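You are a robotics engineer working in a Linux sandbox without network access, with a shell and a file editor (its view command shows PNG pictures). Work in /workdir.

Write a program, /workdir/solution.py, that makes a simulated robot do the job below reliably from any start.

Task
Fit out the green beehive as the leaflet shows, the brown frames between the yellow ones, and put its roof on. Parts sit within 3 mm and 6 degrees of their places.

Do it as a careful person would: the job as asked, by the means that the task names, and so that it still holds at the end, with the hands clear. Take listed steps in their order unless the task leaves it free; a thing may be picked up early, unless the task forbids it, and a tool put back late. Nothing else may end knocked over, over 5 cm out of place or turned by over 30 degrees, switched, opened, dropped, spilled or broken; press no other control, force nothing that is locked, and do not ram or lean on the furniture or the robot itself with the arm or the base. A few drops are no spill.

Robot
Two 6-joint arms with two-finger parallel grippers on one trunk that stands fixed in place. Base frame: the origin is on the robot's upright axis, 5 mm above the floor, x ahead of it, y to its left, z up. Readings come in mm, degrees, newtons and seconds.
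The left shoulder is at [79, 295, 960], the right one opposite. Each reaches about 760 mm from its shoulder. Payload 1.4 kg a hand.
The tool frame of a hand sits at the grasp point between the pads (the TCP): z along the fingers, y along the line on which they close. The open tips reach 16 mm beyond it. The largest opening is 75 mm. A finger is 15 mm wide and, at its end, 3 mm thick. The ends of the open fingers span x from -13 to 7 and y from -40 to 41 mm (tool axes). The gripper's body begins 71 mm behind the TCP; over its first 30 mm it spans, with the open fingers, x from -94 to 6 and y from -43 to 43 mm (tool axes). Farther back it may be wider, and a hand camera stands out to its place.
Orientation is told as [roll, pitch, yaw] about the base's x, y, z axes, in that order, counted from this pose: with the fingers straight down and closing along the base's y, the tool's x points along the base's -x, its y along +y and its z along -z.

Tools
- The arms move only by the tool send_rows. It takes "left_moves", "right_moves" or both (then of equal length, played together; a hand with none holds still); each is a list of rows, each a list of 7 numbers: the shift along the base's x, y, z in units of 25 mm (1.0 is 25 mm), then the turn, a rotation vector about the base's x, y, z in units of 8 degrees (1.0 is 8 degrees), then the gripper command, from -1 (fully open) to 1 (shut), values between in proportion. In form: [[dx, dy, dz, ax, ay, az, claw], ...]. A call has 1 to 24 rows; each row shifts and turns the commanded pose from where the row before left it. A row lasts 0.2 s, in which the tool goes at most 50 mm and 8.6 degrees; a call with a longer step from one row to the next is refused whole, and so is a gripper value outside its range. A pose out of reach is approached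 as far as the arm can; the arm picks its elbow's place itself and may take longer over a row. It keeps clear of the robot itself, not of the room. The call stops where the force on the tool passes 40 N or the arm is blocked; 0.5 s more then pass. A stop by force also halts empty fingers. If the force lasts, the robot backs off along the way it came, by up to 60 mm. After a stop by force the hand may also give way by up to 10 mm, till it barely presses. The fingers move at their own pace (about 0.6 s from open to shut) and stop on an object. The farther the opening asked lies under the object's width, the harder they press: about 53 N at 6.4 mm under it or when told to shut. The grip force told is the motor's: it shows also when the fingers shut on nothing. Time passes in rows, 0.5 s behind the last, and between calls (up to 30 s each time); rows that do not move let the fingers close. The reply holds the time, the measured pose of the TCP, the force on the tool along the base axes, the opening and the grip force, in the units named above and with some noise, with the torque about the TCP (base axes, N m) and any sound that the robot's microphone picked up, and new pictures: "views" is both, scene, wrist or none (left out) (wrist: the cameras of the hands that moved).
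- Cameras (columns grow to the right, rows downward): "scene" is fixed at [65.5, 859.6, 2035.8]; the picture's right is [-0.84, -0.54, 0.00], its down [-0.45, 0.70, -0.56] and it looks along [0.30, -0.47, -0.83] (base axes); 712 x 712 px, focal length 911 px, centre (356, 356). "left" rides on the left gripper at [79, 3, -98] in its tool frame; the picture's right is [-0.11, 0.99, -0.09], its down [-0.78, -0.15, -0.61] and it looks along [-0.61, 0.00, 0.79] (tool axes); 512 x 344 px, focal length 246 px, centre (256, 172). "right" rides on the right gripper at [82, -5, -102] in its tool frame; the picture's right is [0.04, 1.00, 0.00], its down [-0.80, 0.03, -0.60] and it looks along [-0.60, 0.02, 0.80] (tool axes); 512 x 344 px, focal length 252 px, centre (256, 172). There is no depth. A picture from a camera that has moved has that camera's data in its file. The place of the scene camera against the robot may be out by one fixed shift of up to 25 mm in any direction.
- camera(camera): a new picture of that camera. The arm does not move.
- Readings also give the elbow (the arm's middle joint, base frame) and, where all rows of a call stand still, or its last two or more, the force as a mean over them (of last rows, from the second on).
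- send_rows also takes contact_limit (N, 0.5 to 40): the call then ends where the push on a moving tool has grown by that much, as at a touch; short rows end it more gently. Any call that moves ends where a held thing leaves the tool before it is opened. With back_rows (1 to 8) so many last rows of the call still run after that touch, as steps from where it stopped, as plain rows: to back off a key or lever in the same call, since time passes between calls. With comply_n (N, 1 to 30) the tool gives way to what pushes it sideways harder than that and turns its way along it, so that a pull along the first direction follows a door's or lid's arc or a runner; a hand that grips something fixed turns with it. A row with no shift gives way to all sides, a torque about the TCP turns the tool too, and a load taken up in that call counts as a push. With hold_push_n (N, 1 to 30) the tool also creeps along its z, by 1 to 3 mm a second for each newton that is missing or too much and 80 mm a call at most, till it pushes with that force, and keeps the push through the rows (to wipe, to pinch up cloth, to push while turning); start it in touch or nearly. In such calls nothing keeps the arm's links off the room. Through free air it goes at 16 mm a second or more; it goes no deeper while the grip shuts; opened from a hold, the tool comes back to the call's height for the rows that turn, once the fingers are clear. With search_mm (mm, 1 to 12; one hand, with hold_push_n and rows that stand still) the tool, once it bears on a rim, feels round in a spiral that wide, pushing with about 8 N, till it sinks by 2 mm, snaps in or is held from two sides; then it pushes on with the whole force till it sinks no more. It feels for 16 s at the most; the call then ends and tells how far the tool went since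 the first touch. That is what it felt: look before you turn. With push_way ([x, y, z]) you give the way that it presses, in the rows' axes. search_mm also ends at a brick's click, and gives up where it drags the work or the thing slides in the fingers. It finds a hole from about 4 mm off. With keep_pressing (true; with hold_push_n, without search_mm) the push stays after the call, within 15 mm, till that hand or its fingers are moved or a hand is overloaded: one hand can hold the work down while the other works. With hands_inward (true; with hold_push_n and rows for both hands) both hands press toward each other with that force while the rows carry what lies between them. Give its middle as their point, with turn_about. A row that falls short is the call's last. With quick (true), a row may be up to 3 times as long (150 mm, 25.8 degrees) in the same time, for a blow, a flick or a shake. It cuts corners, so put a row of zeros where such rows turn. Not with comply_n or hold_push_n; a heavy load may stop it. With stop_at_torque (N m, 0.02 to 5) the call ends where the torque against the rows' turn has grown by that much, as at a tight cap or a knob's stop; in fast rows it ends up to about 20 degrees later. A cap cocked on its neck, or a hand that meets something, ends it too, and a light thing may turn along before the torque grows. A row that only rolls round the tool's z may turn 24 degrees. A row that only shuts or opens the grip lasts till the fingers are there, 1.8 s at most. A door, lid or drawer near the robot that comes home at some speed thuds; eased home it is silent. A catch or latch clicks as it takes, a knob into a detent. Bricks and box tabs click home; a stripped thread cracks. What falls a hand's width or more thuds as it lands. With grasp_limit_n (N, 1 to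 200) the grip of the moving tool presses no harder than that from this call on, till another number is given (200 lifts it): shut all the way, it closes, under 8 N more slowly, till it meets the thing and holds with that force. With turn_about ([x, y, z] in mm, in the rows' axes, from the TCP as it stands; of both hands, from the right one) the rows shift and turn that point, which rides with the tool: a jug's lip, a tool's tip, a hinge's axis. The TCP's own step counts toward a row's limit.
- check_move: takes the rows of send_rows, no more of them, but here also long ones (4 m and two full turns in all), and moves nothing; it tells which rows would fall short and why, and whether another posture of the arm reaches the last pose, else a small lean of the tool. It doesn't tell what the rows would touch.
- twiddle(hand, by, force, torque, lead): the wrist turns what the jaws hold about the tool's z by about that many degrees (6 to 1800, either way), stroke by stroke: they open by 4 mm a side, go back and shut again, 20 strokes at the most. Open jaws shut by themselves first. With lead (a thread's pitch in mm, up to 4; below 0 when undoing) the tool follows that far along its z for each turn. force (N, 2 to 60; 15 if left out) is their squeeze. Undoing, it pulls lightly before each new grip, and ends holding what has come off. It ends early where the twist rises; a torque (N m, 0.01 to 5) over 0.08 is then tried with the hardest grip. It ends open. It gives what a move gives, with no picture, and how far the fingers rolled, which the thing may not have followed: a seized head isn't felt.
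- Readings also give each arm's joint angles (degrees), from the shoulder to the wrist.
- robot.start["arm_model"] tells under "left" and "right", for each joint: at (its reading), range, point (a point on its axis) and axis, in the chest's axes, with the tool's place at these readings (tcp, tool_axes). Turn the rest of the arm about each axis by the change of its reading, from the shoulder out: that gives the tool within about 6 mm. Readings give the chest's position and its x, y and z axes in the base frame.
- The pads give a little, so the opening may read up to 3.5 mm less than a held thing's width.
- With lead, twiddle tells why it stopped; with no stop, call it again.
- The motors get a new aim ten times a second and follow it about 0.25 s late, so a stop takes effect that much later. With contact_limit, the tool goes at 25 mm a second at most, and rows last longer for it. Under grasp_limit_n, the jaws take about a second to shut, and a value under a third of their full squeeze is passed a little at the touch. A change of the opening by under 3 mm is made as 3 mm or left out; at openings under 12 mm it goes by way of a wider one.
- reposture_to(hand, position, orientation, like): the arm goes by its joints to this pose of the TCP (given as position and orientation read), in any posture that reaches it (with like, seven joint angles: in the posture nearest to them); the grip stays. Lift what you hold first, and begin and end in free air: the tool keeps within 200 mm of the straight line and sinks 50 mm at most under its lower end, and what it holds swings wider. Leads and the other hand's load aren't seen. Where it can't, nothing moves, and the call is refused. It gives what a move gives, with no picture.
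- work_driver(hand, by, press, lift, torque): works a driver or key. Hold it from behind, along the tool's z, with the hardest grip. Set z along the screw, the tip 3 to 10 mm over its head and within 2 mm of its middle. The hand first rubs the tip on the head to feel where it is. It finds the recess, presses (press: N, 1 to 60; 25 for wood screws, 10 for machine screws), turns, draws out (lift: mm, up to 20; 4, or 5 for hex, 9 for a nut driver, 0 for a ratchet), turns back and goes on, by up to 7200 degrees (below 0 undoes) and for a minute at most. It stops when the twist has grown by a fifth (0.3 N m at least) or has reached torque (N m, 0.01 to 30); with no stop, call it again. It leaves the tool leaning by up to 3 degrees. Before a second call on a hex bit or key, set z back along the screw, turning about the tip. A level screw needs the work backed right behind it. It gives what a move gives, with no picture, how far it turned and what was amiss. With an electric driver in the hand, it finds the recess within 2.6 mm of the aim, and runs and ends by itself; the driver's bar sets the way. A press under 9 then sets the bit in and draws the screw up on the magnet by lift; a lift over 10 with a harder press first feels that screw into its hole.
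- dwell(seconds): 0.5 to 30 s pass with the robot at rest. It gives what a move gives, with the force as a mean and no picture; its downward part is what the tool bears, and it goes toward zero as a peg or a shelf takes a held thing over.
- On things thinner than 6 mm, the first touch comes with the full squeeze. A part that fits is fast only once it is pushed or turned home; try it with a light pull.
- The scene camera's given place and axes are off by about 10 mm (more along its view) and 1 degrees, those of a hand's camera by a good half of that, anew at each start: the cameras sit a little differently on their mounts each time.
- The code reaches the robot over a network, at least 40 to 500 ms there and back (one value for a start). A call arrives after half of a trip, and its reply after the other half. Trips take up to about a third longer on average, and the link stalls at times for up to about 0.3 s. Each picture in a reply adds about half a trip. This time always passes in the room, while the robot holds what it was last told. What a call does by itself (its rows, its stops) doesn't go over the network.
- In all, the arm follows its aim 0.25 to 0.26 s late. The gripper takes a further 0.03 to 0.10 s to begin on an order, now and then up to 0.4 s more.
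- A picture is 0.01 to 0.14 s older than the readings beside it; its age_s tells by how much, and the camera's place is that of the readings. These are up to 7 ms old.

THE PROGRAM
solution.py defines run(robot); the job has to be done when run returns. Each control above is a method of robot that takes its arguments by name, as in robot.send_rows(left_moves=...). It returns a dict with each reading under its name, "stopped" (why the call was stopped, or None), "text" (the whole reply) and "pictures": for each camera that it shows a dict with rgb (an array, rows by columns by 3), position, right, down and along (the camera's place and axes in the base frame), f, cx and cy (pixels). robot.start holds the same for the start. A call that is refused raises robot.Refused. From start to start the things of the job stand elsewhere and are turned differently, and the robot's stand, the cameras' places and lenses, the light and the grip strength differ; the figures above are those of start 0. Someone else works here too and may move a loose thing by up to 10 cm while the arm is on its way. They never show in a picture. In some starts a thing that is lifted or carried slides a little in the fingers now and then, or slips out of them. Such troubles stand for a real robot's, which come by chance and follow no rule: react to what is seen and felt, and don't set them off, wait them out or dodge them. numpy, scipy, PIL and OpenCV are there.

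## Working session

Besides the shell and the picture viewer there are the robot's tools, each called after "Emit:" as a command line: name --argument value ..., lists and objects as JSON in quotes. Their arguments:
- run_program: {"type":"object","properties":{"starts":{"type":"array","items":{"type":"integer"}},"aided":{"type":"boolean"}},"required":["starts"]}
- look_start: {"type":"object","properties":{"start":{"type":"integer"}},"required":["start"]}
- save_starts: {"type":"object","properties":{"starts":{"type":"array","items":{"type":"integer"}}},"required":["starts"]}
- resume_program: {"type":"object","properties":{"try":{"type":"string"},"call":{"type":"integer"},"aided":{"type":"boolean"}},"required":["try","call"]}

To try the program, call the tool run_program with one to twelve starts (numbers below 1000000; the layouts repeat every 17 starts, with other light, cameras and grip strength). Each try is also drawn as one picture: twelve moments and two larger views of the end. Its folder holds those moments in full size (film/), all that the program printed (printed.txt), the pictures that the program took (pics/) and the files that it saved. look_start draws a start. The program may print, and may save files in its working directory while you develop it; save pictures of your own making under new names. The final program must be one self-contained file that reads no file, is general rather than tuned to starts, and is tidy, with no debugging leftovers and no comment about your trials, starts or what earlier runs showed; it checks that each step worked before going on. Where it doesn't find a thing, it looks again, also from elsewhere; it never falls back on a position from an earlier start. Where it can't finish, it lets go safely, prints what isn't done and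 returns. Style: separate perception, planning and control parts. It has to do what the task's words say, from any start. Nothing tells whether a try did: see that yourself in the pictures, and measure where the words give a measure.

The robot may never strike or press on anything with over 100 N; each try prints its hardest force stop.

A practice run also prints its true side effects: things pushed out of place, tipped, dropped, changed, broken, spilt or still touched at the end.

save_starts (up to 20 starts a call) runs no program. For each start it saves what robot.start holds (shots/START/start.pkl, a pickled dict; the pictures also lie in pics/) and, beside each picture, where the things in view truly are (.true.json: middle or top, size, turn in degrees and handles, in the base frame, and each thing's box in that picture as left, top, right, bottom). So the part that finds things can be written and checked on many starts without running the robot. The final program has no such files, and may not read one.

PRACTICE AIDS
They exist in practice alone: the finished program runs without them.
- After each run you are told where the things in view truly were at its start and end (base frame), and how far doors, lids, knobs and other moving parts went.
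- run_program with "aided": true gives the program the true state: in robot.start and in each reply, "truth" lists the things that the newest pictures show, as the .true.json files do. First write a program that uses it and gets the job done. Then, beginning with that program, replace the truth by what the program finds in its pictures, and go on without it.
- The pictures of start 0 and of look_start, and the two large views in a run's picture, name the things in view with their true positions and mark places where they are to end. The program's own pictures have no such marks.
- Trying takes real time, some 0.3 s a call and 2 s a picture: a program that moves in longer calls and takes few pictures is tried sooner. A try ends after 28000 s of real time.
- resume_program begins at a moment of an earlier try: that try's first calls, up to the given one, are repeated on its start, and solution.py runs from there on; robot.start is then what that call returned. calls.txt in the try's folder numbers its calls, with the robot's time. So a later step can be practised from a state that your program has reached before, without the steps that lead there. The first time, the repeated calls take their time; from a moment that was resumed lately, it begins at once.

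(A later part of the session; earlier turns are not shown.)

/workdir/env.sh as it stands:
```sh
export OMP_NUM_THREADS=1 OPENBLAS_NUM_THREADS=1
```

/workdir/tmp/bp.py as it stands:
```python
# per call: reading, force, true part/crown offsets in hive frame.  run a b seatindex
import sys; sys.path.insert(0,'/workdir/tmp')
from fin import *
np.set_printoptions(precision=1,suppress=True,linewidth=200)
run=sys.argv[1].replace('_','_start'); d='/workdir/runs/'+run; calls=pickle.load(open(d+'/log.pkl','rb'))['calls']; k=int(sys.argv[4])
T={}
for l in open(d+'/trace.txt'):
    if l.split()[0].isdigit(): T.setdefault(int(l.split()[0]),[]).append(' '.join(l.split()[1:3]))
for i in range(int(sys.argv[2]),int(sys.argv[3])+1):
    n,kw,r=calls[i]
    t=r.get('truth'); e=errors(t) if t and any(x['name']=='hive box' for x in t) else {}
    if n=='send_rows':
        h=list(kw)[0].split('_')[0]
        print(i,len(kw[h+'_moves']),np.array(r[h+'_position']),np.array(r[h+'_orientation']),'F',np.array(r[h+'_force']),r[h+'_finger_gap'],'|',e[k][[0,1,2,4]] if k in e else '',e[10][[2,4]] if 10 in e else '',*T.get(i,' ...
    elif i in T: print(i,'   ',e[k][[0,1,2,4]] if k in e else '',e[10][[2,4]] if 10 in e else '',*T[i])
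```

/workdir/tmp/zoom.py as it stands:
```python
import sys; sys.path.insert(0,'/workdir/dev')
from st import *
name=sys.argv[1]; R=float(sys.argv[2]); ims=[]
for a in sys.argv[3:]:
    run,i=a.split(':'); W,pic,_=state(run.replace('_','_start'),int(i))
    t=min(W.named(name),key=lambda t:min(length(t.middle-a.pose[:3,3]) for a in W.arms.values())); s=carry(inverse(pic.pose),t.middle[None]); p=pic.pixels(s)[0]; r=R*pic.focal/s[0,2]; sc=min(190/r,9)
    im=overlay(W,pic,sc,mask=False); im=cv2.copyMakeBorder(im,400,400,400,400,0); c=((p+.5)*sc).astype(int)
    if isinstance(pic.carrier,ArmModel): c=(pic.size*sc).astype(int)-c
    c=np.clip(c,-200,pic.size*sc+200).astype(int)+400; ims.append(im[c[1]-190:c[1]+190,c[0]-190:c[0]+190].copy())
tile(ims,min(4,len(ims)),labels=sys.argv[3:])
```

```bash
cd /workdir; sed -n 420,810p src/d_vision.py
```

```text
        fits = []
        for guess, views in self._guesses(area, rests, beacon or self.thing):
            about = placed(carry(guess, self.thing.shape.core[None] * self.thing.scale)[0])
            fits += [self._fit(pose, views) for pose in (guess, about @ turned(2, np.pi) @ inverse(about) @ guess)]
            if max(support.share for support, _ in fits) > FINE:
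                break
        return self._take_best(fits)

    def find_shifted(self):
        """Like `find`, for a thing that somebody has pushed along the table."""
        rest, spacing = self.thing.pose, 10 * self.step
        shifts = np.arange(-round(110 / spacing), round(110 / spacing) + 1) * spacing
        guesses = [self._best_pose(self.thing.middle + shift, rest, [0]) for shift in grid(shifts, shifts, [0])]
        return self._take_best([self._fit(pose, views) for score, pose, views in
                                sorted(guesses, key=lambda guess: -guess[0])[:2] if score > 0.1])

    def find_at(self, poses):
        """Like `find`, for a thing that must be very near one of some poses."""
        self.doubt, self.least_share = self.doubt / 3, POOR
        return self._take_best([self._fit(pose, self._best_views(pose[:3, 3])) for pose in poses])

    def _on_ground(self, points):
        return points * (1, 1, 0)

    def _take_best(self, fits):
        least_found = max(15, self.thing.shape.radius * min(len(self.cameras) / 4, 1))
        fits = [fit for fit in fits if fit[0].share > self.least_share and fit[0].found > least_found]
        if fits:
            self.world.restore(max(fits, key=lambda fit: fit[0].merit)[1])
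            for member in self.group:
                member.misses = 0
        return bool(fits)

    def _fit(self, guess, views):
        """The support that a guess finds, and the belief that would follow from it. Any one view may mislead."""
        world, thing, start = self.world, self.thing, self.world.save()
        best, pose, fitted = Support(), guess, start
        for turn in range(3):
            thing.put(pose if turn == 2 else guess, np.zeros(6))
            thing.loosen(self.doubt, placed(thing.middle))
            support = total(total(self.tracker.absorb(picture, list(self.group)).values())
                            for picture in views[turn:] + views[:turn])
            if support.found > best.found:
                best, pose, fitted = support, thing.pose, world.save()
            world.restore(start)
            if not POOR < best.share < FINE:
                break
        return Support() if self._fill(pose, views) < 0.3 or self._is_impossible(pose) else best, fitted

    def _fill(self, pose, views):
        """From 0 to 1: how well the colours within the outline are those of the thing."""
        thing, votes = self.thing, [0]
        points = carry(pose, grid(*np.linspace(*thing.shape.bounds, 9)[1:-1].T) * thing.scale)
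        for picture in views:
            camera = self.cameras[picture]
            seen = points[picture.shows(carry(inverse(camera), points))]
            rays = unit(seen - camera[:3, 3])
            far, behind, _ = cast_rays(camera[:3, 3], rays, self.scene)
            near, surfaces, _ = cast_rays(camera[:3, 3], rays, [(member, pose @ place)
                                                                for member, place in self.group.items()])
            votes += list(picture.rather(picture.looks_at(seen, camera), surfaces, behind)[near < far - 1])
        return np.mean(votes)

    def _is_impossible(self, pose):
        twins = [place for other, place in self.scene if other.shape.radius == self.thing.shape.radius]
        return any(overlap(self.thing, pose, other, place) > 3 for other, place in self.scene) \
            or any(length((pose - place)[:3, 3]) < 10 for place in twins)

    def _guesses(self, area, rests, beacon):
        """Likely poses, the better ones sooner, each with the pictures that show it well."""
        ranked = [self._spots(beacon, rest @ self.group[beacon], area) for rest in rests]
        for first in range(0, 12, 3):
            guesses = [self._best_pose(spot, rest) for rest, spots in zip(rests, ranked)
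                       for spot in spots[first:first + 3]]
            for score, pose, views in sorted(guesses, key=lambda guess: -guess[0])[:3]:
                if score > 0.1:
                    yield pose, views

    def _spots(self, thing, pose, area):
        """Places where the colour of the thing's first solid shows at that solid's height."""
        shape, surface = thing.shape, 2 * thing.shape.material[0]
        corners = carry(pose, grid(*zip(shape.low[0], shape.high[0])) * thing.scale)
        xs, ys = (np.arange(low, high, self.CELL) for low, high in area.T)
        points = self._on_ground(grid(xs, ys, [0])) + corners[:, 2].max() * Z
        votes, counts = np.zeros(len(points)), np.full(len(points), 0.5)
        for picture, camera in self.cameras.items():
            index = np.flatnonzero(picture.shows(carry(inverse(camera), points)))
            ways = points[index] - camera[:3, 3]
            depths, behind, _ = cast_rays(camera[:3, 3], unit(ways), self.scene)
            looks, open_to_view = picture.looks_at(points[index], camera), depths > length(ways) - 3
            own = np.maximum(picture.likeness(looks, surface), 0.5 * picture.likeness(looks, surface + 1))
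            votes[index] += open_to_view * own / (own + 2 * picture.likeness(looks, behind) + 0.1)
            counts[index] += open_to_view
        size = np.sqrt(np.ptp(corners[:, :2], axis=0).prod())
        inner, outer = (np.divide(*(cv2.GaussianBlur(sums.reshape(len(xs), -1), (0, 0), blur / self.CELL).ravel()
                                    for sums in (votes, counts))) for blur in (size / 3, size))
        # The more of the kit is known, the less likely the rest lies far outside of it.
        beyond = self.world.overhang(points) - 40 * (len(self.world.things) - len(self.scene))
        heat, spots = (inner - outer) * np.interp(beyond, (0, 100), (1, 0.3)), []
        while len(spots) < 12 and heat.max() > 0.006:
            spots.append(points[heat.argmax()])
            heat[length(points - spots[-1]) < 0.5 * size + 15] = 0
        return spots

    def _best_views(self, spot):
        """Four pictures that show the spot large, and from different sides."""
        pictures, cameras = list(self.cameras), np.array(list(self.cameras.values()))
        round_it = spot + grid((-1, 0, 1), (-1, 0, 1), [0]) * self.thing.shape.radius / 2
        ways = cameras[:, :3, 3] - spot
        worth = np.array([picture.sees(round_it, camera, self.scene).mean() ** 2 * picture.focal
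                          for picture, camera in self.cameras.items()]) / length(ways) * (0.5 + unit(ways)[:, 2])
        views = []
        while len(views) < 4 and worth.max() > 0:
            views.append(pictures[worth.argmax()])
            worth *= np.minimum(length(unit(ways) - unit(ways)[worth.argmax()]) / 0.7, 1)
        return views

    def _best_pose(self, spot, rest, headings=np.arange(0, 360, 15) * DEG):
        """Tries the headings and a grid of shifts round the spot."""
        shape, views, step = self.thing.shape, self._best_views(spot), self.step
        shifts = grid(range(-5, 6), range(-5, 6), [0]) * step
        rest = placed(carry(rest, shape.core[None] * self.thing.scale)[0] * (-1, -1, 0)) @ rest
        symmetric = (shape.kind == POST).all() and abs(rest[2, 2]) > 0.9
        best, foot = (0, None, views), np.median(self._on_ground(spot + shifts), 0)
        for heading in headings[:1 if symmetric else None]:
            pose = placed(foot) @ turned(2, heading) @ rest
            members = [(member, pose @ place) for member, place in self.group.items()]
            found, expected = np.zeros(len(shifts)), 6
            for picture in views[:3]:
                camera = self.cameras[picture]
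                width = np.clip(0.8 * step * picture.focal / length(spot - camera[:3, 3]), 2.5, 7)
                for member, place in members:
                    outline = Outline(picture, camera, member, place, members + self.scene, width, 2 * width)
                    if len(outline.points):
                        seen = carry(inverse(camera), carry(place, outline.points * member.scale) + shifts[:, None])
                        found += rough_scores(outline, picture.pixels(seen), width)
                        expected += outline.weights.sum()
            if found.max() / expected > best[0]:
                best = found.max() / expected, placed(shifts[found.argmax()]) @ pose, views
        return best


class FallenFinder(Finder):
    """Looks for a thing that may lie on any of its sides, and on other things."""

    FREEDOM = np.array([1, 1, 1, 1.3, 1.3, 1])

    def find_lying(self, area):
        thing = self.thing
        rests = [placed(-carry(turn, thing.skin)[:, 2].min() * Z) @ turn for turn in thing.shape.rests()]
        if not self.find(area, rests):
            return False
        thing.put(thing.pose, np.full(6, 1.5), self.world.bearer(thing, thing.pose, -2.5), placed(thing.middle))
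        return True

    def _is_impossible(self, pose):
        return super()._is_impossible(pose) or not self.world.could_rest(self.thing, pose)

    def _on_ground(self, points):
        sky = points.mean(0) + 1e4 * Z
        rays = unit(points - sky)
        return sky + rays * np.minimum(cast_rays(sky, rays, self.scene)[0], -sky[2] / rays[:, 2])[:, None]


class HeldFinder(Finder):
    """Looks for a held thing that may be turned between the pads."""

    FREEDOM = np.array([1, 1, 1, 1.3, 1.3, 1.3])

    def find_turned(self):
        thing, arm, views = self.thing, self.thing.parent, self._best_views(self.thing.middle)
        pivots = [arm.pose @ placed(PAD_MIDDLE), placed(thing.middle, arm.pose[:3, :3])]
        guesses = [pivot @ turn @ inverse(pivot) @ thing.pose
                   for pivot in pivots for turn in turned(1, np.arange(0, 360, 15) * DEG)]
        if not self._take_best([self._fit(guess, views) for guess in guesses]):
            return False
        thing.put(thing.pose, np.full(6, 1.5), arm, arm.pose)
        return True


class Inventory:
    """Finds the whole kit as it is laid out before the job."""

    ORDER = ('hive', 'crown board', 'feeder', 'rack', 'roof', 'landing board', 'feed bung', 'cell plug',
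             'entrance slide', 'vent slide', 'entrance slide', 'holder', 'float')
    HANGING = (0.6, 1.5, 0.5, 0.2, 0.4, 0.6)

    def __init__(self, eyes):
        self.eyes, self.world, self.tracker = eyes, eyes.world, eyes.tracker
        self.first_doubt = self.world.belief.cov.copy()

    def missing(self):
        return (name for name in self.ORDER if not self.world[name].known)

    def complete(self, pictures, least_share):
        searches = {'rack': self._find_rack, 'entrance slide': self._find_slide, 'vent slide': self._find_slide,
                    'holder': self._find_holder}
        for name in self.missing():
            found = searches.get(name, Finder.find)(Finder(self.tracker, self.world[name], pictures, least_share))
            self.world.note_table()
            if found and name in ('hive', 'rack'):
                self._refit(pictures)
        self._refit(pictures)

    def _refit(self, pictures):
        """Searching reads the same pictures many times, so the belief is built anew from one reading."""
        self.world.belief.cov = self.first_doubt.copy()
        for thing in self.world.known():
            if thing.parent is self.world['rack']:
                thing.put(thing.parent.pose @ thing.anchor, self.HANGING, thing.parent, thing.middle_pose)
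            else:
                thing.loosen((2, 2, 0.7, 1, 1, 2) if 'slide' in thing.name else (5, 5, 0, 0, 0, 2))
        for picture in sorted(pictures, key=self._edge_count, reverse=True):
            self.tracker.absorb(picture, least_share=0.55)
        self.eyes.learn_colours(pictures)

    def _edge_count(self, picture):
        with self.world.at(picture.postures):
            return sum(outline.weights.sum() for outline in self.tracker.outlines(picture, self.world.known()))

    def _find_rack(self, finder):
        rack, frames, excluder = finder.thing, self.world.named('any frame'), self.world['excluder']
        rack.put(np.eye(4), np.zeros(6))
        for part, place in zip(frames + [excluder], [(-76, 0, 20), (-38, 0, 20), (38, 0, 20), (76, 0, 20), (0, 0, 9)]):
            part.put(placed(np.multiply(place, part.scale)), self.HANGING, rack)
        rack.anchor = None
        if not Finder(self.tracker, rack, finder.cameras, finder.least_share).find(beacon=excluder):
            return False
        top_bar = grid((-3, 3), range(-50, 51, 10), [106])
        frames.sort(key=lambda frame: self._yellowness(frame, top_bar, 'brown', finder.cameras))
        for frame, name in zip(frames, ['brood frame'] * 2 + ['honey frame'] * 2):
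            frame.name = name
        return True

    def _yellowness(self, thing, spots, rival, cameras):
        """From -1 to 1: how much more some spots on the thing look yellow than like the rival material."""
        points = carry(thing.pose, spots * thing.scale)
        scene, votes = [(other, other.pose) for other in self.world.known()], [0]
        yellow, rival = 2 * MATERIAL_INDEX['yellow'], 2 * MATERIAL_INDEX[rival]
        for picture, camera in cameras.items():
            looks = picture.looks_at(points[picture.sees(points, camera, scene)], camera)
            votes += list(picture.rather(looks, yellow, rival) - picture.rather(looks, rival, yellow))
        return np.mean(votes)

    def _slides(self):
        return [thing for thing in self.world.known() if 'slide' in thing.name]

    def _find_slide(self, finder):
        """The slides stand near each other on the holder's base, in its slot or beside it."""
        areas = [around(slide.middle, 90) for slide in self._slides()] + [WORK_AREA]
        if not any(finder.find(area, placed([6 * Z])) for area in areas):
            return False
        entrance, vent = self.world['entrance slide'], self.world['vent slide']
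        knob = grid((-4, 0, 4), range(-19, 0, 3), [59.5])
        yellowness = [self._yellowness(each, knob, 'vent', finder.cameras) if each.known else 0
                      for each in (entrance, vent)]
        if yellowness[0] < yellowness[1]:
            entrance.name, vent.name = vent.name, entrance.name
        return True

    def _find_holder(self, finder):
        """The holder looks much like a shadow, so it is sought only right under the row of slides."""
        slides = self._slides()
        if len(slides) < 2:
            return False
        first, second = (slide.middle * (1, 1, 0) for slide in slides)
        headings = np.arctan2(*(second - first)[1::-1]) + np.array([0, np.pi])
        if not finder.find_at(placed((first + second) / 2) @ turned(2, headings) @ placed(5 * Y)):
            return False
        for slide in slides:
            slide.put(slide.pose, (1, 1, 0.7, 1, 1, 2), finder.thing)
        return True


class Eyes:
    """Takes pictures and keeps the belief up to date with them."""

    def __init__(self, robot, world):
        self.robot, self.world, self.tracker = robot, world, Tracker(world)
        told = world.base.pose @ read_camera(robot.start['pictures']['scene'])
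        world.scene_camera.put(told, (14, 14, 18, 0.8, 0.8, 0.8), world.base)
        self.palettes, self.unseen = {}, set()

    def learn_colours(self, pictures):
        for carrier in {picture.carrier for picture in pictures}:
            taken = [picture for picture in pictures if picture.carrier is carrier]
            self.palettes[carrier] = find_palette(self.world, taken)
            for picture in taken:
                picture.surface_mean[2:] = self.palettes[carrier][2:]

    def shoot(self, camera):
        postures = {hand: arm.posture for hand, arm in self.world.arms.items()}
        return {**self.robot.camera(camera=camera)['pictures'][camera], 'camera': camera, 'postures': postures}

    def develop(self, shot):
        arm = self.world.arms.get(shot['camera'])
        carrier, mount = (arm, arm.camera_mount) if arm else (self.world.scene_camera, np.eye(4))
        picture = Picture(shot, carrier, mount, shot['postures'], self.palettes.get(carrier, SURFACE_MEAN))
        with self.world.at(picture.postures):
            picture.mark_robot(self.world)
            picture.learn_table_colour(self.world)
        return picture

    def picture(self, camera):
        return self.develop(self.shoot(camera))

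    def look(self, arms, needed=()):
        """Takes in pictures from the arms' cameras. The needed things are sought harder than the others."""
        pictures = [self.picture(arm.hand) for arm in arms]
        findings, strays = self._follow(pictures, needed), []
        for thing in self.world.known():
            support = support_for([thing], findings)
            if any(support_for([thing], [each]).under(POOR) for each in findings):
                thing.misses += 1
            elif support.share > 0.55:
                thing.misses = 0
            if thing.parent is None and thing.misses < 4 and support.under(0.58 if thing in needed else 0.4):
                strays.append(thing)
        if strays:
            self._find_shifted(strays, pictures + [self.picture('scene')])

    def check_table(self):
        """Lets the scene camera tell what has been moved. It is too far off to refine the rest."""
        picture, start = self.picture('scene'), self.world.save()
        supports = self.tracker.absorb(picture)
        self.world.restore(start)
        unseen = {thing for thing, support in supports.items() if thing.parent is None and support.under(0.35)}
        self._find_shifted(unseen - self.unseen, [picture])
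        self.unseen = unseen

    def examine(self, thing, pictures, seat=None):
        """Returns the thing's Support. It counts as in the seat unless the pictures clearly say otherwise."""
        world, start = self.world, self.world.save()
        support = support_for([thing], self._follow(pictures, thing.stack))
        if seat:
            elsewhere = world.save()
            world.restore(start)
            thing.put(seat.pose_for(thing, world), np.zeros(6), world[seat.host])
            thing.stir(1)
            seated = support_for([thing], self._follow(pictures, thing.stack[1:]))
            trace('examine', f'{support.share:.2f}/{support.expected:.0f} {seated.share:.2f}/{seated.expected:.0f}')
            if not support.beats(seated):
                return seated
            world.restore(elsewhere)
        return support

    def search(self, thing, pictures, reach):
        """Whether the pictures, and one from the scene camera, show the thing in a new place."""
        pictures = pictures + [self.picture('scene')]
        return thing.parent is None and Finder(self.tracker, thing, pictures, GOOD).find_shifted() \
            or self.search_round(thing, pictures, thing.middle, reach)

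    def search_round(self, thing, pictures, spot, reach):
        return FallenFinder(self.tracker, thing, pictures, GOOD).find_lying(around(spot, reach))

    def search_hand(self, thing, pictures):
        return HeldFinder(self.tracker, thing, pictures + [self.picture(thing.parent.hand)], GOOD).find_turned()

    def doubtful(self, things, pictures):
        """Those of the things that fit the pictures badly, or hardly show in them though nothing covers them."""
        findings = self._follow(pictures, ())
        supports = {thing: support_for([thing], findings) for thing in things}
        return [thing for thing, support in supports.items()
                if support.under(FAIR) or support.expected < 25 and not self.world.is_covered(thing)]

    def _follow(self, pictures, needed):
        """What the tracker finds in each picture. Needed things that fit badly may have slid, seldom by much."""
        world, start = self.world, self.world.save()
        findings, best = [self.tracker.absorb(picture) for picture in pictures], world.save()
        for amount, share, margin in ((3, FAIR + 0.03, 0.08), (10, POOR + 0.05, 0.15)):
            slid = [thing for thing in needed if any(support_for([thing], [each]).under(share) for each in findings)]
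            if slid:
                world.restore(start)
                for thing in slid:
                    thing.stir(amount)
                worst_first = np.argsort([support_for(slid, [each]).merit for each in findings])
                trial = {i: self.tracker.absorb(pictures[i]) for i in worst_first}
                trial = [trial[i] for i in sorted(trial)]
                if support_for(slid, trial).beats(support_for(slid, findings), margin):
                    findings, best = trial, world.save()
        world.restore(best)
        return findings

    def _find_shifted(self, things, pictures):
        for thing in things:
            was = thing.middle
            found = Finder(self.tracker, thing, pictures).find_shifted()
            trace('shifted?', thing.name, len(pictures), found, (thing.middle - was).round())
```

```bash
cd /workdir; . ./env.sh; tmp/t 023_112 716 790 200 | head -40; grep -n camera runs/023_start112/calls.txt | awk -F: '$1>735 && $1<790' | cut -c1-70 | head -30;  python tmp/zoom.py float 70 023_112:740 023_112:742 023_112:744 023_112:752 023_112:762 023_112:764 023_112:780 023_112:783
```

```text
716 examine 0.63/43 0.62/41
716 sought float 0.62/41 True [ 521. -170. 92.]
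716 SEATED float [0.1 0.8 -0.1 0.0 -0.3 -0.0] hive:83/415,83/568,83/240 feede:69/127,66/33,78/17
716 MOVE ('crown board', 'r-4 w16 [0.0 0.0 19.8]', 8.0, 'table')
725 shifted? crown board 2 True [-77. -11. 0.]
725 SETBACK the crown board is not where it was
743 examine 0.52/36 0.54/36
744 sought float 0.54/36 False [ 521. -171. 92.]
753 examine 0.61/72 0.60/70
764 sought float peered 3 [358. 112. 39.] [ 0.1 -0. 1. ]
764 sought float 0.60/70 True [358. 112. 39.]
764 SEATED float [-229.3 -233.1 -54.2 -3.1 -3.2 -87.7] hive:80/412,83/292,82/473,80/431,83/435,79/317 feede:72/86,72/25,64/36,59/110,71/25,71/32
764 SETBACK the float does not sit right
772 examine 0.72/225 0.69/221
772 sought brood frame 0.69/221 True [559. -38. 81.]
772 SEATED brood frame [1.6 -0.5 0.2 -0.0 -0.2 -0.1] hive:82/267,83/304,76/354
772 MOVE ('float', 'r24 w12 [0.0 0.0 67.9]', 0.4, 'seat')
784 before grasp [0.2 -0.1 -0.4 -0.2 0.4 0.3] gap 33.7 holde:82/146 float:45/93
787 SETBACK the float is not between the fingers
787 MOVE ('float', 'r20 w12 [0.0 0.0 67.9]', 0.4, 'seat')
739:739 1309.9 s camera
743:743 1324.6 s camera
744:744 1328.8 s camera
749:749 1369.8 s camera
751:751 1372.7 s camera
753:753 1376.5 s camera
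754:754 1384.3 s camera
758:758 1418.2 s camera
761:761 1427.2 s camera
764:764 1435.6 s camera
767:767 1448.4 s camera
770:770 1456.6 s camera
772:772 1462.4 s camera
774:774 1468.2 s camera
776:776 1471.9 s camera
777:777 1472.4 s camera
779:779 1475.0 s camera
781:781 1477.4 s camera
783:783 1479.8 s camera
789:789 1491.6 s camera
```

View /workdir/tmp/a.png

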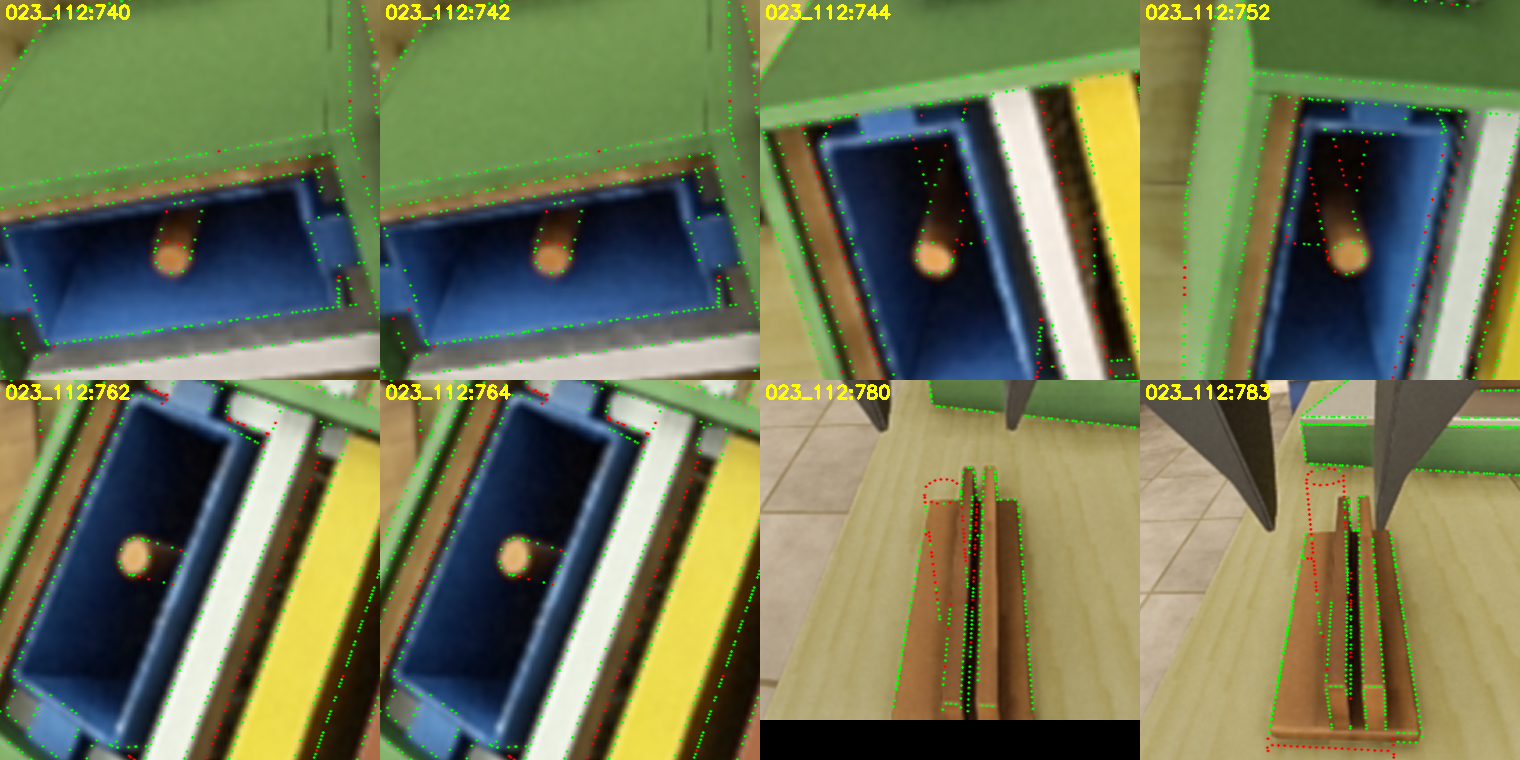

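```bash
cd /workdir; sed -n 330,680p src/e_planning.py
```

```text
}


@dataclass
class Grip:
    """A hand at a part: the tool's pose in the part's frame, and the width between the pads."""
    arm: ArmModel
    tool: np.ndarray
    width: float
    cost: float = 0.0

    def resembles(self, other, spacing):
        return self.arm is other.arm and np.abs((self.tool - other.tool) / (1, 1, 1, 50)).max() < spacing

    def balls(self):
        """The open hand in the part's frame, with room to spare."""
        balls = gripper_balls(self.width + 12, self.arm.camera_mount[:3, 3])
        return carry(self.tool, balls[:, :3]), 1.4 * balls[:, 3]


@dataclass
class Move:
    """Take the part with `grip` and bring it to `pose`: into its seat, onto or along the table, or to a taker."""
    part: Thing
    grip: Grip
    pose: np.ndarray
    cost: float
    seat: Seat = None
    taker: Grip = None
    hauled: bool = False


def all_grips(arm, part):
    grips = []
    for pinch in HANDLING[part.name].pinches:
        for across in (pinch.across, -pinch.across):
            down = -Z if abs(across[2]) < 0.5 else Y
            upright = placed(np.multiply(pinch.point, part.scale), np.c_[np.cross(across, down), across, down])
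            grips += [Grip(arm, tool, pinch.width * part.scale, pinch.cost)
                      for tool in upright @ turned(1, np.arange(-180, 180, 4) * DEG) @ placed(-PAD_MIDDLE)]
    balls = {width: gripper_balls(width + 6, arm.camera_mount[:3, 3]) for width in {grip.width for grip in grips}}
    return [grip for grip in grips if (part.shape.distance(carry(grip.tool, balls[grip.width][:, :3]) / part.scale)
                                       * part.scale > balls[grip.width][:, 3]).all()]


def backed_off(tools, distance=45, rising=1.0):
    """Where open fingers are after they have left a part backward and upward, along their pads."""
    up = Z - tools[..., :3, 1] * tools[..., 2:3, 1]
    back = -tools[..., :3, 2] * (0.01 + tools[..., 2:3, 2] ** 2)
    return placed(distance * unit(rising * up + back)) @ tools


def posture_cost(joints):
    """Joints near their limits cost, and so does a stretched elbow, with which the arm cannot move finely."""
    room, stretch = joint_room(joints) / DEG, np.maximum(0, 60 - joints[..., 2] / DEG)
    return np.where(room > 3, np.maximum(0, 16 - room) ** 2 / 50 + stretch ** 2 / 600, np.inf)


def in_sight(camera, points, scene, middles, radii):
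    """Which points a hand's camera sees past its own fingers, the things of the scene and some balls."""
    eye, (right, down, ahead) = camera[:3, 3], carry(inverse(camera), points).T
    framed = (np.maximum(np.abs(right), 1.5 * np.abs(down)) < ahead) & (np.abs(right) > 0.6 * down)
    rays, depths = unit(points - eye), length(points - eye)
    nearest = np.clip((middles - eye) @ rays.T, 0, depths)[..., None] * rays + eye
    past_balls = (length(nearest - middles[:, None]) > radii[:, None] + 4).all(0)
    return framed & past_balls & (cast_rays(eye, rays, scene)[0] > depths - 3)


def cost_of(option):
    return option.cost


def least_cost(options):
    return min(map(cost_of, options), default=np.inf)


def varied(grips, spacing, count):
    """The cheapest grips of each arm, without those that are much like a cheaper one."""
    chosen = {grip.arm: [] for grip in grips}
    for grip in sorted(grips, key=cost_of):
        if len(chosen[grip.arm]) < count and not any(grip.resembles(other, spacing) for other in chosen[grip.arm]):
            chosen[grip.arm].append(grip)
    return sum(chosen.values(), [])


class Planner:
    """Chooses the hand and the grip for a part, and a regrasp where no one grip will do."""

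    REGRASP_COST = 5.0
    SET_DOWN = 30 * Z

    def __init__(self, world):
        self.world = world
        self.random = np.random.default_rng(0)
        self.failures = []  # the moves that went wrong
        self.first_poses = {}  # of the things that may still be hauled

    def order(self):
        """The seats in the leaflet's order. Its two slides share a step, so one that stands loose can go first."""
        def in_slot(seat):
            slide = self.world[seat.part]
            return slide.parent is None or abs(slide.local_pose[1, 3] - 4.9) < 4

        return SEATS[:1] + sorted(SEATS[1:3], key=in_slot) + SEATS[3:]

    def next_move(self, parts, seat):
        """The best Move toward the seat for one of the parts, or None."""
        givers = {part: self._givers(part) for part in parts}
        moves = [move for part in parts for move in self._into_seat(givers[part], part, seat)]
        if least_cost(moves) > self.REGRASP_COST + 4:
            part = min(parts, key=lambda part: least_cost(givers[part]))
            grips = self._grips(part)
            givers, last = varied(givers[part], 0.15, 40), self._into_seat(grips, part, seat)
            moves += self._regrasps(part, givers, last)
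            moves = moves or self._regrasps(part, givers, self._regrasps(part, varied(grips, 0.4, 120), last))
        return min(moves, key=cost_of, default=None)

    def put_away(self, part):
        """A Move that sets the held part on the table, or else on whatever is under it."""
        arm, holders = part.parent, self._givers(part)
        poses = placed(np.outer(np.arange(0, 400, 3), -Z)) @ part.pose
        joints = np.nan_to_num(arm.joints_for(poses @ holders[0].tool))
        gaps = Room(self.world, arm, arm.posture.gap, (part, part.local_pose)).clearance(joints)
        lowest = poses[max(np.argmin((gaps > 0) & (joint_room(joints) > 0)) - 1, 0)]
        return min(self._by_table(part, holders, holders), key=cost_of, default=Move(part, holders[0], lowest, 0))

    def picking_cost(self, part):
        return least_cost(self._givers(part))

    def placing_cost(self, part, seat):
        return least_cost(self._into_seat(self._grips(part), part, seat))

    def haul(self, things, rating):
        """A Move that hauls one of the things a little way, so that `rating` gives much less; or None."""
        options, enough = [], rating() - 2
        self.world.note_table()
        failed = [move.part for move in self.failures if move.hauled]
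        for thing in [thing for thing in things if thing in self.first_poses and failed.count(thing) < 3]:
            for pose in self._places_near(thing):
                with self.world.supposing(thing, pose):
                    options.append((rating(), thing, pose))
        for cost, thing, pose in sorted(options, key=lambda option: option[0])[:10]:
            grips = varied(self._givers(thing), 0.15, 15) if cost < enough else []
            with self.world.supposing(thing, pose):
                moves = [Move(thing, grip, pose, grip.cost + self._rate_tools(
                    grip.arm, grip.width, (pose @ grip.tool)[None], thing, 0 * Z)[0], hauled=True) for grip in grips]
            if np.isfinite(least_cost(moves)):
                return min(moves, key=cost_of)
        return None

    def _places_near(self, thing):
        """Free poses a little way off, none of which has the thing much farther from where it first stood."""
        world, first, middle = self.world, self.first_poses[thing], placed(thing.middle)
        shifts = placed(turned(2, np.arange(0, 360, 30) * DEG)[:, :3, 0] * 36)
        poses = (shifts[:, None] @ middle @ turned(2, np.array([-14, 0, 14]) * DEG) @ inverse(middle) @ thing.pose)
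        poses = poses.reshape(-1, 4, 4)
        strayed, strays = twist_of(inverse(first) @ thing.pose), twist_of(inverse(first) @ poses)
        poses = poses[(length(strays[:, :3]) < max(40, length(strayed[:3]))) & (np.abs(strays[:, 5]) < 20 * DEG)]

        def tightness(pose):
            return max(-8, world.overhang(carry(pose, thing.corners)).max() - 25, *world.overlaps(thing, pose).values())

        now = max([-8, *world.overlaps(thing, thing.pose).values()])
        return [pose for pose in poses if all(tightness(step) < now + 2 for step in between(thing.pose, pose, 3)[1:])]

    def lift(self, part):
        """The way that frees a part from what it rests in."""
        for seat in SEATS:
            if seat.part == part.name and part.parent is self.world[seat.host]:
                return seat.exit(self.world)
        low = carry(part.pose, part.skin)[:, 2].min()
        tops = [carry(host.pose, host.corners)[:, 2].max() for host in part.stack[1:]]
        return Z * max(max(tops, default=0) - low + 16, 40)

    def opening(self, grip, part):
        """The gap at which the fingers have the most room, beside the part and beside its neighbours."""
        joints = grip.arm.joints_for(np.array([backed_off(part.pose @ grip.tool, way) for way in (0, 12, 30)]))
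        gaps = np.minimum(grip.width + np.array([5, 8, 12, 16, 22]), FULL_GAP)
        return max(gaps, key=lambda gap: min((gap - grip.width) / 2, 1 + np.nanmin(
            Room(self.world, grip.arm, gap, poses={part: None}).clearance(joints), initial=Room.FAR)))

    def _outlooks(self, room, spot, eyes, margin):
        """The free postures that put the arm's camera at one of the eyes, turned to the spot; and its poses."""
        along = unit(spot - eyes)
        right = unit(np.cross(along, self.random.normal(size=eyes.shape)))
        cameras = placed(eyes, np.stack([right, np.cross(along, right), along], -1)) @ turned(0, -20 * DEG)
        joints = room.arm.joints_for(cameras @ inverse(room.arm.camera_mount))
        good = np.flatnonzero(joint_room(joints) > 5 * DEG)[:600]
        if len(good):
            good = good[room.clearance(joints[good]) > margin]
        return joints[good], cameras[good]

    def viewpoints(self, arm, spot, height):
        """Three postures from which the arm's camera, at about this height, sees the spot from different sides."""
        load = self.world.held_by(arm)
        room = Room(self.world, arm, arm.posture.gap, load and (load, load.local_pose), in_transit=True)
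        eyes = spot * (1, 1, 0) + self.random.normal(size=(2500, 3)) * (130, 130, 30) + (-60, 0, height)
        joints, cameras = self._outlooks(room, spot, eyes, height / 10 - 2)
        scene = [(thing, thing.pose) for thing in self.world.known() if thing is not load]
        back = unit(cameras[:, :3, 3] - spot)
        worth, chosen = back[:, 2] ** 2 * np.where(cast_rays(spot + 20 * Z, back, scene)[0] > 1e3, 1, 0.3), []
        while len(chosen) < 3 and worth.max(initial=0) > 0:
            chosen.append(joints[worth.argmax()])
            worth *= np.minimum(length(back - back[worth.argmax()]) / 0.8, 1)
        return chosen

    def lookout(self, move):
        """A posture from which the idle arm sees the part go into its seat across the other camera's view."""
        part, worker, arm = move.part, move.grip.arm, self.world.other(move.grip.arm)
        poses = placed(np.outer((0, 0.25, 0.6, 1), move.seat.exit(self.world))) @ move.pose
        tools = poses @ inverse(part.local_pose)
        middles, radii = worker.balls(np.nan_to_num(worker.joints_for(np.r_[tools, backed_off(tools[:1])])), FULL_GAP)
        room = Room(self.world, arm, arm.posture.gap, in_transit=True)
        room.other = np.vstack(middles[:, radii > 7]), np.tile(radii[radii > 7], len(middles)) * 1.4
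        spot = carry(tools[1], PAD_MIDDLE[None])[0] - 25 * Z
        backs = unit(self.random.normal(size=(9000, 3)) * (1, 1, 0.3) + 1.1 * Z)
        joints, cameras = self._outlooks(room, spot, spot + backs * self.random.uniform(200, 520, (9000, 1)), 38)
        eyes, hive = cameras[:, :3, 3], self.world['hive']
        aside = length(np.cross(unit(eyes - spot), unit((tools[1] @ worker.camera_mount)[:3, 3] - spot)))
        worth = aside ** 2 / np.maximum(length(eyes - spot), 200 + part.shape.radius)
        best = np.argsort(-worth)[:160]
        scene = [(thing, thing.pose) for thing in self.world.known() if thing is not part]
        points = carry(poses[1], part.shape.edge_points[::12] * part.scale)
        marks = carry(hive.pose, hive.shape.edge_points[::40] * hive.scale)
        worth = [worth[i] * in_sight(cameras[i], points, scene, middles[1], radii).mean()
                 * in_sight(cameras[i], marks, scene + [(part, poses[1])], middles[1], radii).mean() ** 0.5
                 for i in best]
        return joints[best[np.argmax(worth)]] if worth else None

    def _rate(self, grips, part, pose, way_out):
        """For each grip: the cost of moving the part between `pose` and `way_out`, and its best heading."""
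        turns = HANDLING[part.name].turns
        tools = pose @ turns[:, None] @ np.array([grip.tool for grip in grips])
        costs = np.full(tools.shape[:2], np.inf)
        for arm, width in {(grip.arm, grip.width) for grip in grips}:
            some = np.array([grip.arm is arm and grip.width == width for grip in grips])
            costs[:, some] = self._rate_tools(arm, width, tools[:, some].reshape(-1, 4, 4), part,
                                              way_out).reshape(len(turns), -1)
        return [(grip, grip.cost + cost, turn) for grip, cost, turn in zip(grips, costs.min(0), turns[costs.argmin(0)])
                if np.isfinite(cost)]

    def _rate_tools(self, arm, width, tools, part, way_out):
        shares = np.linspace(0, 1, 2 + int(length(way_out) / 45))
        joints = arm.joints_for(np.concatenate([placed(shares[:, None, None] * way_out) @ tools, [backed_off(tools)]]))
        costs = posture_cost(joints).max(0)
        some = np.isfinite(costs)
        if some.any():
            room = Room(self.world, arm, width + 3, poses={part: None})
            gaps = room.clearance(joints[:, some].reshape(-1, 6)).reshape(len(joints), -1)
            costs[some] += np.interp(gaps.min(0), (-1.3, -0.2, 2, 4, 6), (12, 4.8, 2, 0.5, 0), left=np.inf) \
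                + np.maximum(0, 15 - gaps[-2:].min(0)) / 8
        looking_down = -(tools @ arm.camera_mount)[:, 2, 2]
        return costs + 2 * (0.8 - np.minimum(looking_down, 0.8)) ** 2

    def _wary(self, grip, part):
        """A grip costs the more, the more often its like has failed."""
        count = sum(move.part is part and grip.resembles(move.grip, 0.25) for move in self.failures)
        return replace(grip, cost=grip.cost + count ** 2)

    def _grips(self, part):
        return [self._wary(grip, part) for arm in self.world.arms.values() for grip in all_grips(arm, part)]

    def _givers(self, part):
        """The grips with which the part can be taken from where it is."""
        if isinstance(part.parent, ArmModel):
            return [self._wary(Grip(part.parent, inverse(part.local_pose), part.parent.posture.gap + 1), part)]
        return [replace(grip, tool=turn @ grip.tool, cost=cost)
                for grip, cost, turn in self._rate(self._grips(part), part, part.pose, self.lift(part))]

    def _into_seat(self, grips, part, seat):
        pose = seat.pose(self.world)
        return [Move(part, grip, pose @ turn, cost, seat)
                for grip, cost, turn in grips and self._rate(grips, part, pose, seat.exit(self.world))]

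    def _regrasps(self, part, givers, next_moves):
        """Moves of the givers after which one of the next moves can begin."""
        handling, moves = HANDLING[part.name], []
        takers = varied([replace(move.grip, cost=move.cost) for move in next_moves], 0.15, 3 + 36 // handling.headings)
        takers = [replace(grip, tool=turn @ grip.tool) for grip in takers for turn in handling.turns]
        if givers and takers:
            moves = self._by_table(part, givers, takers) if handling.stands else []
            moves = moves or [move for arm in self.world.arms.values() for move in self._by_hand(
                part, [grip for grip in givers if grip.arm is arm], [grip for grip in takers if grip.arm is not arm])]
        return moves

    @staticmethod
    def _reach(grips, poses, retreats=(0,)):
        """The cost of the arm's posture for each pose of a part (rows) and each grip (columns)."""
        back = placed(np.outer(retreats, -Z))[:, None]
        return np.transpose([grip.cost + posture_cost(grip.arm.joints_for(poses @ grip.tool @ back)).max(0)
                             for grip in grips])

    def free_places(self, part):
        """Upright poses on the table that are clear of everything else, and how cramped each is."""
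        world = self.world
        spots = grid(*(np.arange(low, high, 30) for low, high in WORK_AREA.T), [0])
        poses = placed(spots)[:, None] @ turned(2, np.arange(0, 360, 20) * DEG)
        poses = self.random.permutation(poses.reshape(-1, 4, 4))
        outline = grid(*np.linspace(*part.shape.bounds[:, :2], 7).T, [3]) * part.scale
        poses = poses[world.overhang(poses[:, :3, 3]) < -20 - 0.15 * part.shape.radius]
        overhang, gaps = world.overhang(carry(poses, part.corners)).max(1), np.full(len(poses), 60.0)
        for thing in set(world.known()) - {part}:
            local = carry(inverse(thing.middle_pose) @ poses, outline)
            gaps = np.minimum(gaps, outside(np.abs(local) - np.ptp(thing.corners, axis=0) / 2).min(1))
        return poses[gaps > 18][:2500], ((60 - gaps) / 30 + np.maximum(overhang, 0) / 20)[gaps > 18][:2500]

    def _by_table(self, part, givers, takers):
        """Regrasps for which the part is set down."""
        poses, cramped = self.free_places(part)
        rough, moves = cramped + sum(self._reach(grips, poses).min(1) for grips in (givers, takers)), []
        for tried, i in enumerate(np.argsort(rough)[:min(60, np.isfinite(rough).sum())]):
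            taking = [cost for _, cost, _ in self._rate(takers, part, poses[i], self.SET_DOWN)]
            moves += [Move(part, grip, poses[i] @ turn, cost + min(taking) + cramped[i] + self.REGRASP_COST)
                      for grip, cost, turn in taking and self._rate(givers, part, poses[i], self.SET_DOWN)]
            if moves and tried > 8:
                break
        return moves

    def _by_hand(self, part, givers, takers):
        """Hand-overs in the free air between the arms."""
        if not givers or not takers:
            return []
        count = 1200 + 3000 // len(givers)
        draws = self.random.normal(size=(count, 6)) * (35, 50, 45, 0.7, 0.7, 0) + (375, 0, 230, 0, 0, 0)
        poses = moved(draws) @ turned(2, self.random.uniform(0, 2 * np.pi, count)) @ placed(-part.shape.middle)
        taking = self._reach(takers, poses, (0, 70)) + (length(draws[:, 3:]) + (draws[:, 2] - 200) / 80)[:, None]
        hands, moves = [taker.balls() for taker in takers], []
        for giver, giving in zip(givers, self._reach(givers, poses, (0, 70)).T):
            apart = np.array([ball_gaps(*giver.balls(), *hand) for hand in hands])
            costs = giving[:, None] + taking + np.where(apart > 2, np.maximum(0, 15 - apart) / 3, np.inf)
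            for i in np.argsort(costs.min(1))[:4 + 60 // len(givers)]:
                taker = takers[costs[i].argmin()]
                if np.isfinite(costs[i].min()) and self._can_meet(part, poses[i], (giver, taker)):
                    moves.append(Move(part, giver, poses[i], costs[i].min() + self.REGRASP_COST, taker=taker))
                    break
        return moves

    def _can_meet(self, part, pose, grips):
        arms = []
        for grip in grips:
            joints = grip.arm.joints_for(np.array([backed_off(pose @ grip.tool, way, 0) for way in (0, 70)]))
            room = Room(self.world, grip.arm, grip.width + 12, (part, inverse(grip.tool)))
            if room.clearance(joints).min() < 25:
                return False
            arms.append(grip.arm.balls(joints[0], grip.width + 12))
        return all(ball_gaps(middles[:LINK_BALL_COUNT], radii[:LINK_BALL_COUNT], *other) > 25
                   for (middles, radii), other in (arms, arms[::-1]))
```

```bash
cd /workdir; . ./env.sh; tmp/ev 023_103 | grep -n -E "honey|SETBACK" | head -40; tmp/t 023_103 560 662 170 | grep -v -E "nudge|lined" | head -40
```

```text
21:526 MOVE ('honey frame', 'r60 w18 [0.0 0.0 104.4]', 4.0, 'seat')
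22:657 SETBACK the honey frame does not go in
23:657 MOVE ('honey frame', 'r59 w19 [-0.8 0.4 103.6]', 4.1, 'seat')
24:760 SETBACK the honey frame does not go in
25:760 MOVE ('honey frame', 'r58 w19 [-0.8 0.9 103.4]', 7.4, 'seat')
26:869 SETBACK the honey frame does not go in
27:869 MOVE ('honey frame', 'r58 w19 [-0.8 1.4 103.6]', 12.7, 'seat')
28:1010 SETBACK the honey frame does not go in
29:1010 MOVE ('honey frame', 'r57 w19 [-2.5 -1.3 103.5]', 28.9, 'l-64 w18 [-0.0 -34.0 104.4]')
30:1036 MOVE ('honey frame', 'l-65 w19 [0.0 -34.0 104.0]', 7.8, 'r60 w18 [0.0 0.0 104.4]')
31:1059 MOVE ('honey frame', 'r60 w19 [0.0 0.3 105.8]', 18.3, 'seat')
32:1111 SEATED honey frame [0.1 -0.2 -0.0 -0.0 -0.0 0.1]
33:1111 MOVE ('honey frame', 'r56 w18 [0.0 18.6 104.4]', 12.8, 'l44 w18 [-0.0 -34.0 104.4]')
34:1151 MOVE ('honey frame', 'l44 w19 [-0.2 -32.8 105.3]', 4.8, 'seat')
35:1191 SEATED honey frame [-0.0 -0.3 -0.1 0.0 -0.0 -0.1]
561 stroke [-0.1 0.4 89.3] [-0.3 -0.9 -0.1] max 89.8 hive:80/240,80/154 honey:72/80,78/47
565 hover 24.2 aim [0. 0.] [-0.1 -0.9 30.3] [-0.0 0.1 -0.3] max 30.3 hive:83/122,81/152 honey:70/35,76/29
570 stroke [1.9 -1.0 15.6] [-0.4 -1.7 0.0] max 16.3 hive:86/57,80/149 honey:73/12,66/16
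573 hover 6.9 aim [0. 0.] [-0.8 -0.2 12.3] [-0.0 0.3 0.0] max 12.4 hive:86/50,80/151 honey:30/8,68/20
577 stroke [0.5 0.1 8.0] [0.1 -0.1 -0.2] max 8.1 hive:84/56,82/151 honey:-,65/6
580 hover 6.9 aim [-0.3 -0.1] [-0.5 -0.4 12.4] [-0.1 -0.4 0.1] max 12.6 hive:85/56,81/151 honey:69/8,55/21
586 stroke [-1.1 -0.0 6.1] [-0.2 -0.6 0.0] max 6.4 hive:85/56,81/150 honey:-,74/19
589 hover 6.9 aim [ 0.3 -0.1] [-0.9 -0.8 13.1] [0.1 0.5 0.2] max 13.3 hive:87/56,81/152 honey:71/9,62/21
593 stroke [1.1 -0.2 7.5] [0.3 -0.2 -0.2] max 7.8 hive:85/56,82/152 honey:-,70/8
596 hover 6.9 aim [-0.4 -0.2] [-0.2 -1.5 10.4] [-0.1 -0.0 0.2] max 10.5 hive:86/57,81/152 honey:-,50/18
602 stroke [-0.4 -0.6 6.5] [0.2 -0.2 -0.1] max 6.8 hive:84/57,80/149 honey:-,69/8
605 hover 6.9 aim [ 1.1 -0.2] [0.5 -1.9 13.0] [-0.1 0.3 0.3] max 13.2 hive:87/57,81/149 honey:72/10,60/21
612 stroke [1.9 0.5 7.9] [0.2 0.0 -0.6] max 8.1 hive:86/55,81/152 honey:-,56/9
615 hover 6.9 aim [-1.3 -0.3] [-1.9 -0.7 14.5] [-0.1 -0.0 0.0] max 14.6 hive:86/55,81/153 honey:74/12,67/21
619 stroke [-0.8 -1.1 5.3] [-0.4 -0.7 0.1] max 5.9 hive:84/57,81/149 honey:-,60/7
622 hover 6.9 aim [-2.5 -0.9] [-1.7 -1.2 11.0] [-0.4 -0.2 0.0] max 11.5 hive:86/48,81/151 honey:-,46/20
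628 stroke [-2.2 -0.7 6.8] [-0.2 0.2 -0.4] max 7.1 hive:85/56,82/152 honey:-,77/21
631 hover 6.9 aim [0.8 0.1] [-1.4 -1.0 12.0] [0.1 0.2 -0.0] max 12.1 hive:86/48,82/151 honey:-,60/22
642 stroke [0.9 -0.4 6.2] [0.2 -1.3 0.3] max 6.6 hive:85/56,81/151 honey:-,67/8
645 hover 6.9 aim [ 2.9 -0.1] [0.9 -0.8 12.1] [-0.1 0.1 0.2] max 12.2 hive:86/49,81/150 honey:49/8,59/21
656 stroke [3.1 -0.5 7.2] [0.1 -0.5 -0.2] max 7.4 hive:85/56,82/150 honey:-,64/6
657 SETBACK the honey frame does not go in
657 MOVE ('honey frame', 'r59 w19 [-0.8 0.4 103.6]', 4.1, 'seat')
662 lookout [ -9. 10. 103. 25. -38. -109.]
```

```bash
cd /workdir; . ./env.sh; python tmp/bp.py 023_103 562 657 8 | grep -E "stroke|hover" ; python dev/st.py 1.5 023_103:572 023_103:573 023_103:576 023_103:577
```

```text
565     [ 0.7 -0.9 29.   0. ] [-139.8    0. ] hover 24.2
570     [ 4.3 -1.4 15.   2. ] [-139.8    0. ] stroke [1.9
573     [ 0.2 -0.  11.   1. ] [-139.8    0. ] hover 6.9 lined [
577     [1.1 0.4 7.  0. ] [-139.8    0. ] stroke [0.5
580     [ 0.2 -0.  12.   1. ] [-139.8    0. ] hover 6.9
586     [-0.7 -0.5  5.   1. ] [-139.8    0. ] stroke [-1.1
589     [-0.7 -0.5 12.   0. ] [-139.8    0. ] hover 6.9 lined [-0.
593     [ 1.6 -0.5  7.   0. ] [-139.8    0. ] stroke [1.1
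596     [-0.2 -1.4 10.   1. ] [-139.8    0. ] hover 6.9
602     [ 0.2 -0.   6.   0. ] [-139.8    0. ] stroke [-0.4
605     [-0.2 -1.4 12.   0. ] [-139.8    0. ] hover 6.9
612     [1.1 0.4 7.  0. ] [-139.8    0. ] stroke [1.9
615     [-1.1  0.4 14.   1. ] [-139.8    0. ] hover 6.9 lined [-0.8
619     [ 0.7 -0.9  5.   1. ] [-139.8    0. ] stroke [-0.8
622     [-1.5 -1.  11.   1. ] [-139.8    0. ] hover 6.9
628     [-2.9 -0.5  6.   0. ] [-139.8    0. ] stroke [-2.2
631     [-2.  -0.1 11.   0. ] [-139.8    0. ] hover 6.9
642     [1.1 0.4 5.  2. ] [-139.8    0. ] stroke [0.9
645     [ 1.1  0.4 12.   0. ] [-139.8    0. ] hover 6.9
656     [3.4 0.4 7.  1. ] [-139.8    0. ] stroke [3.1
```

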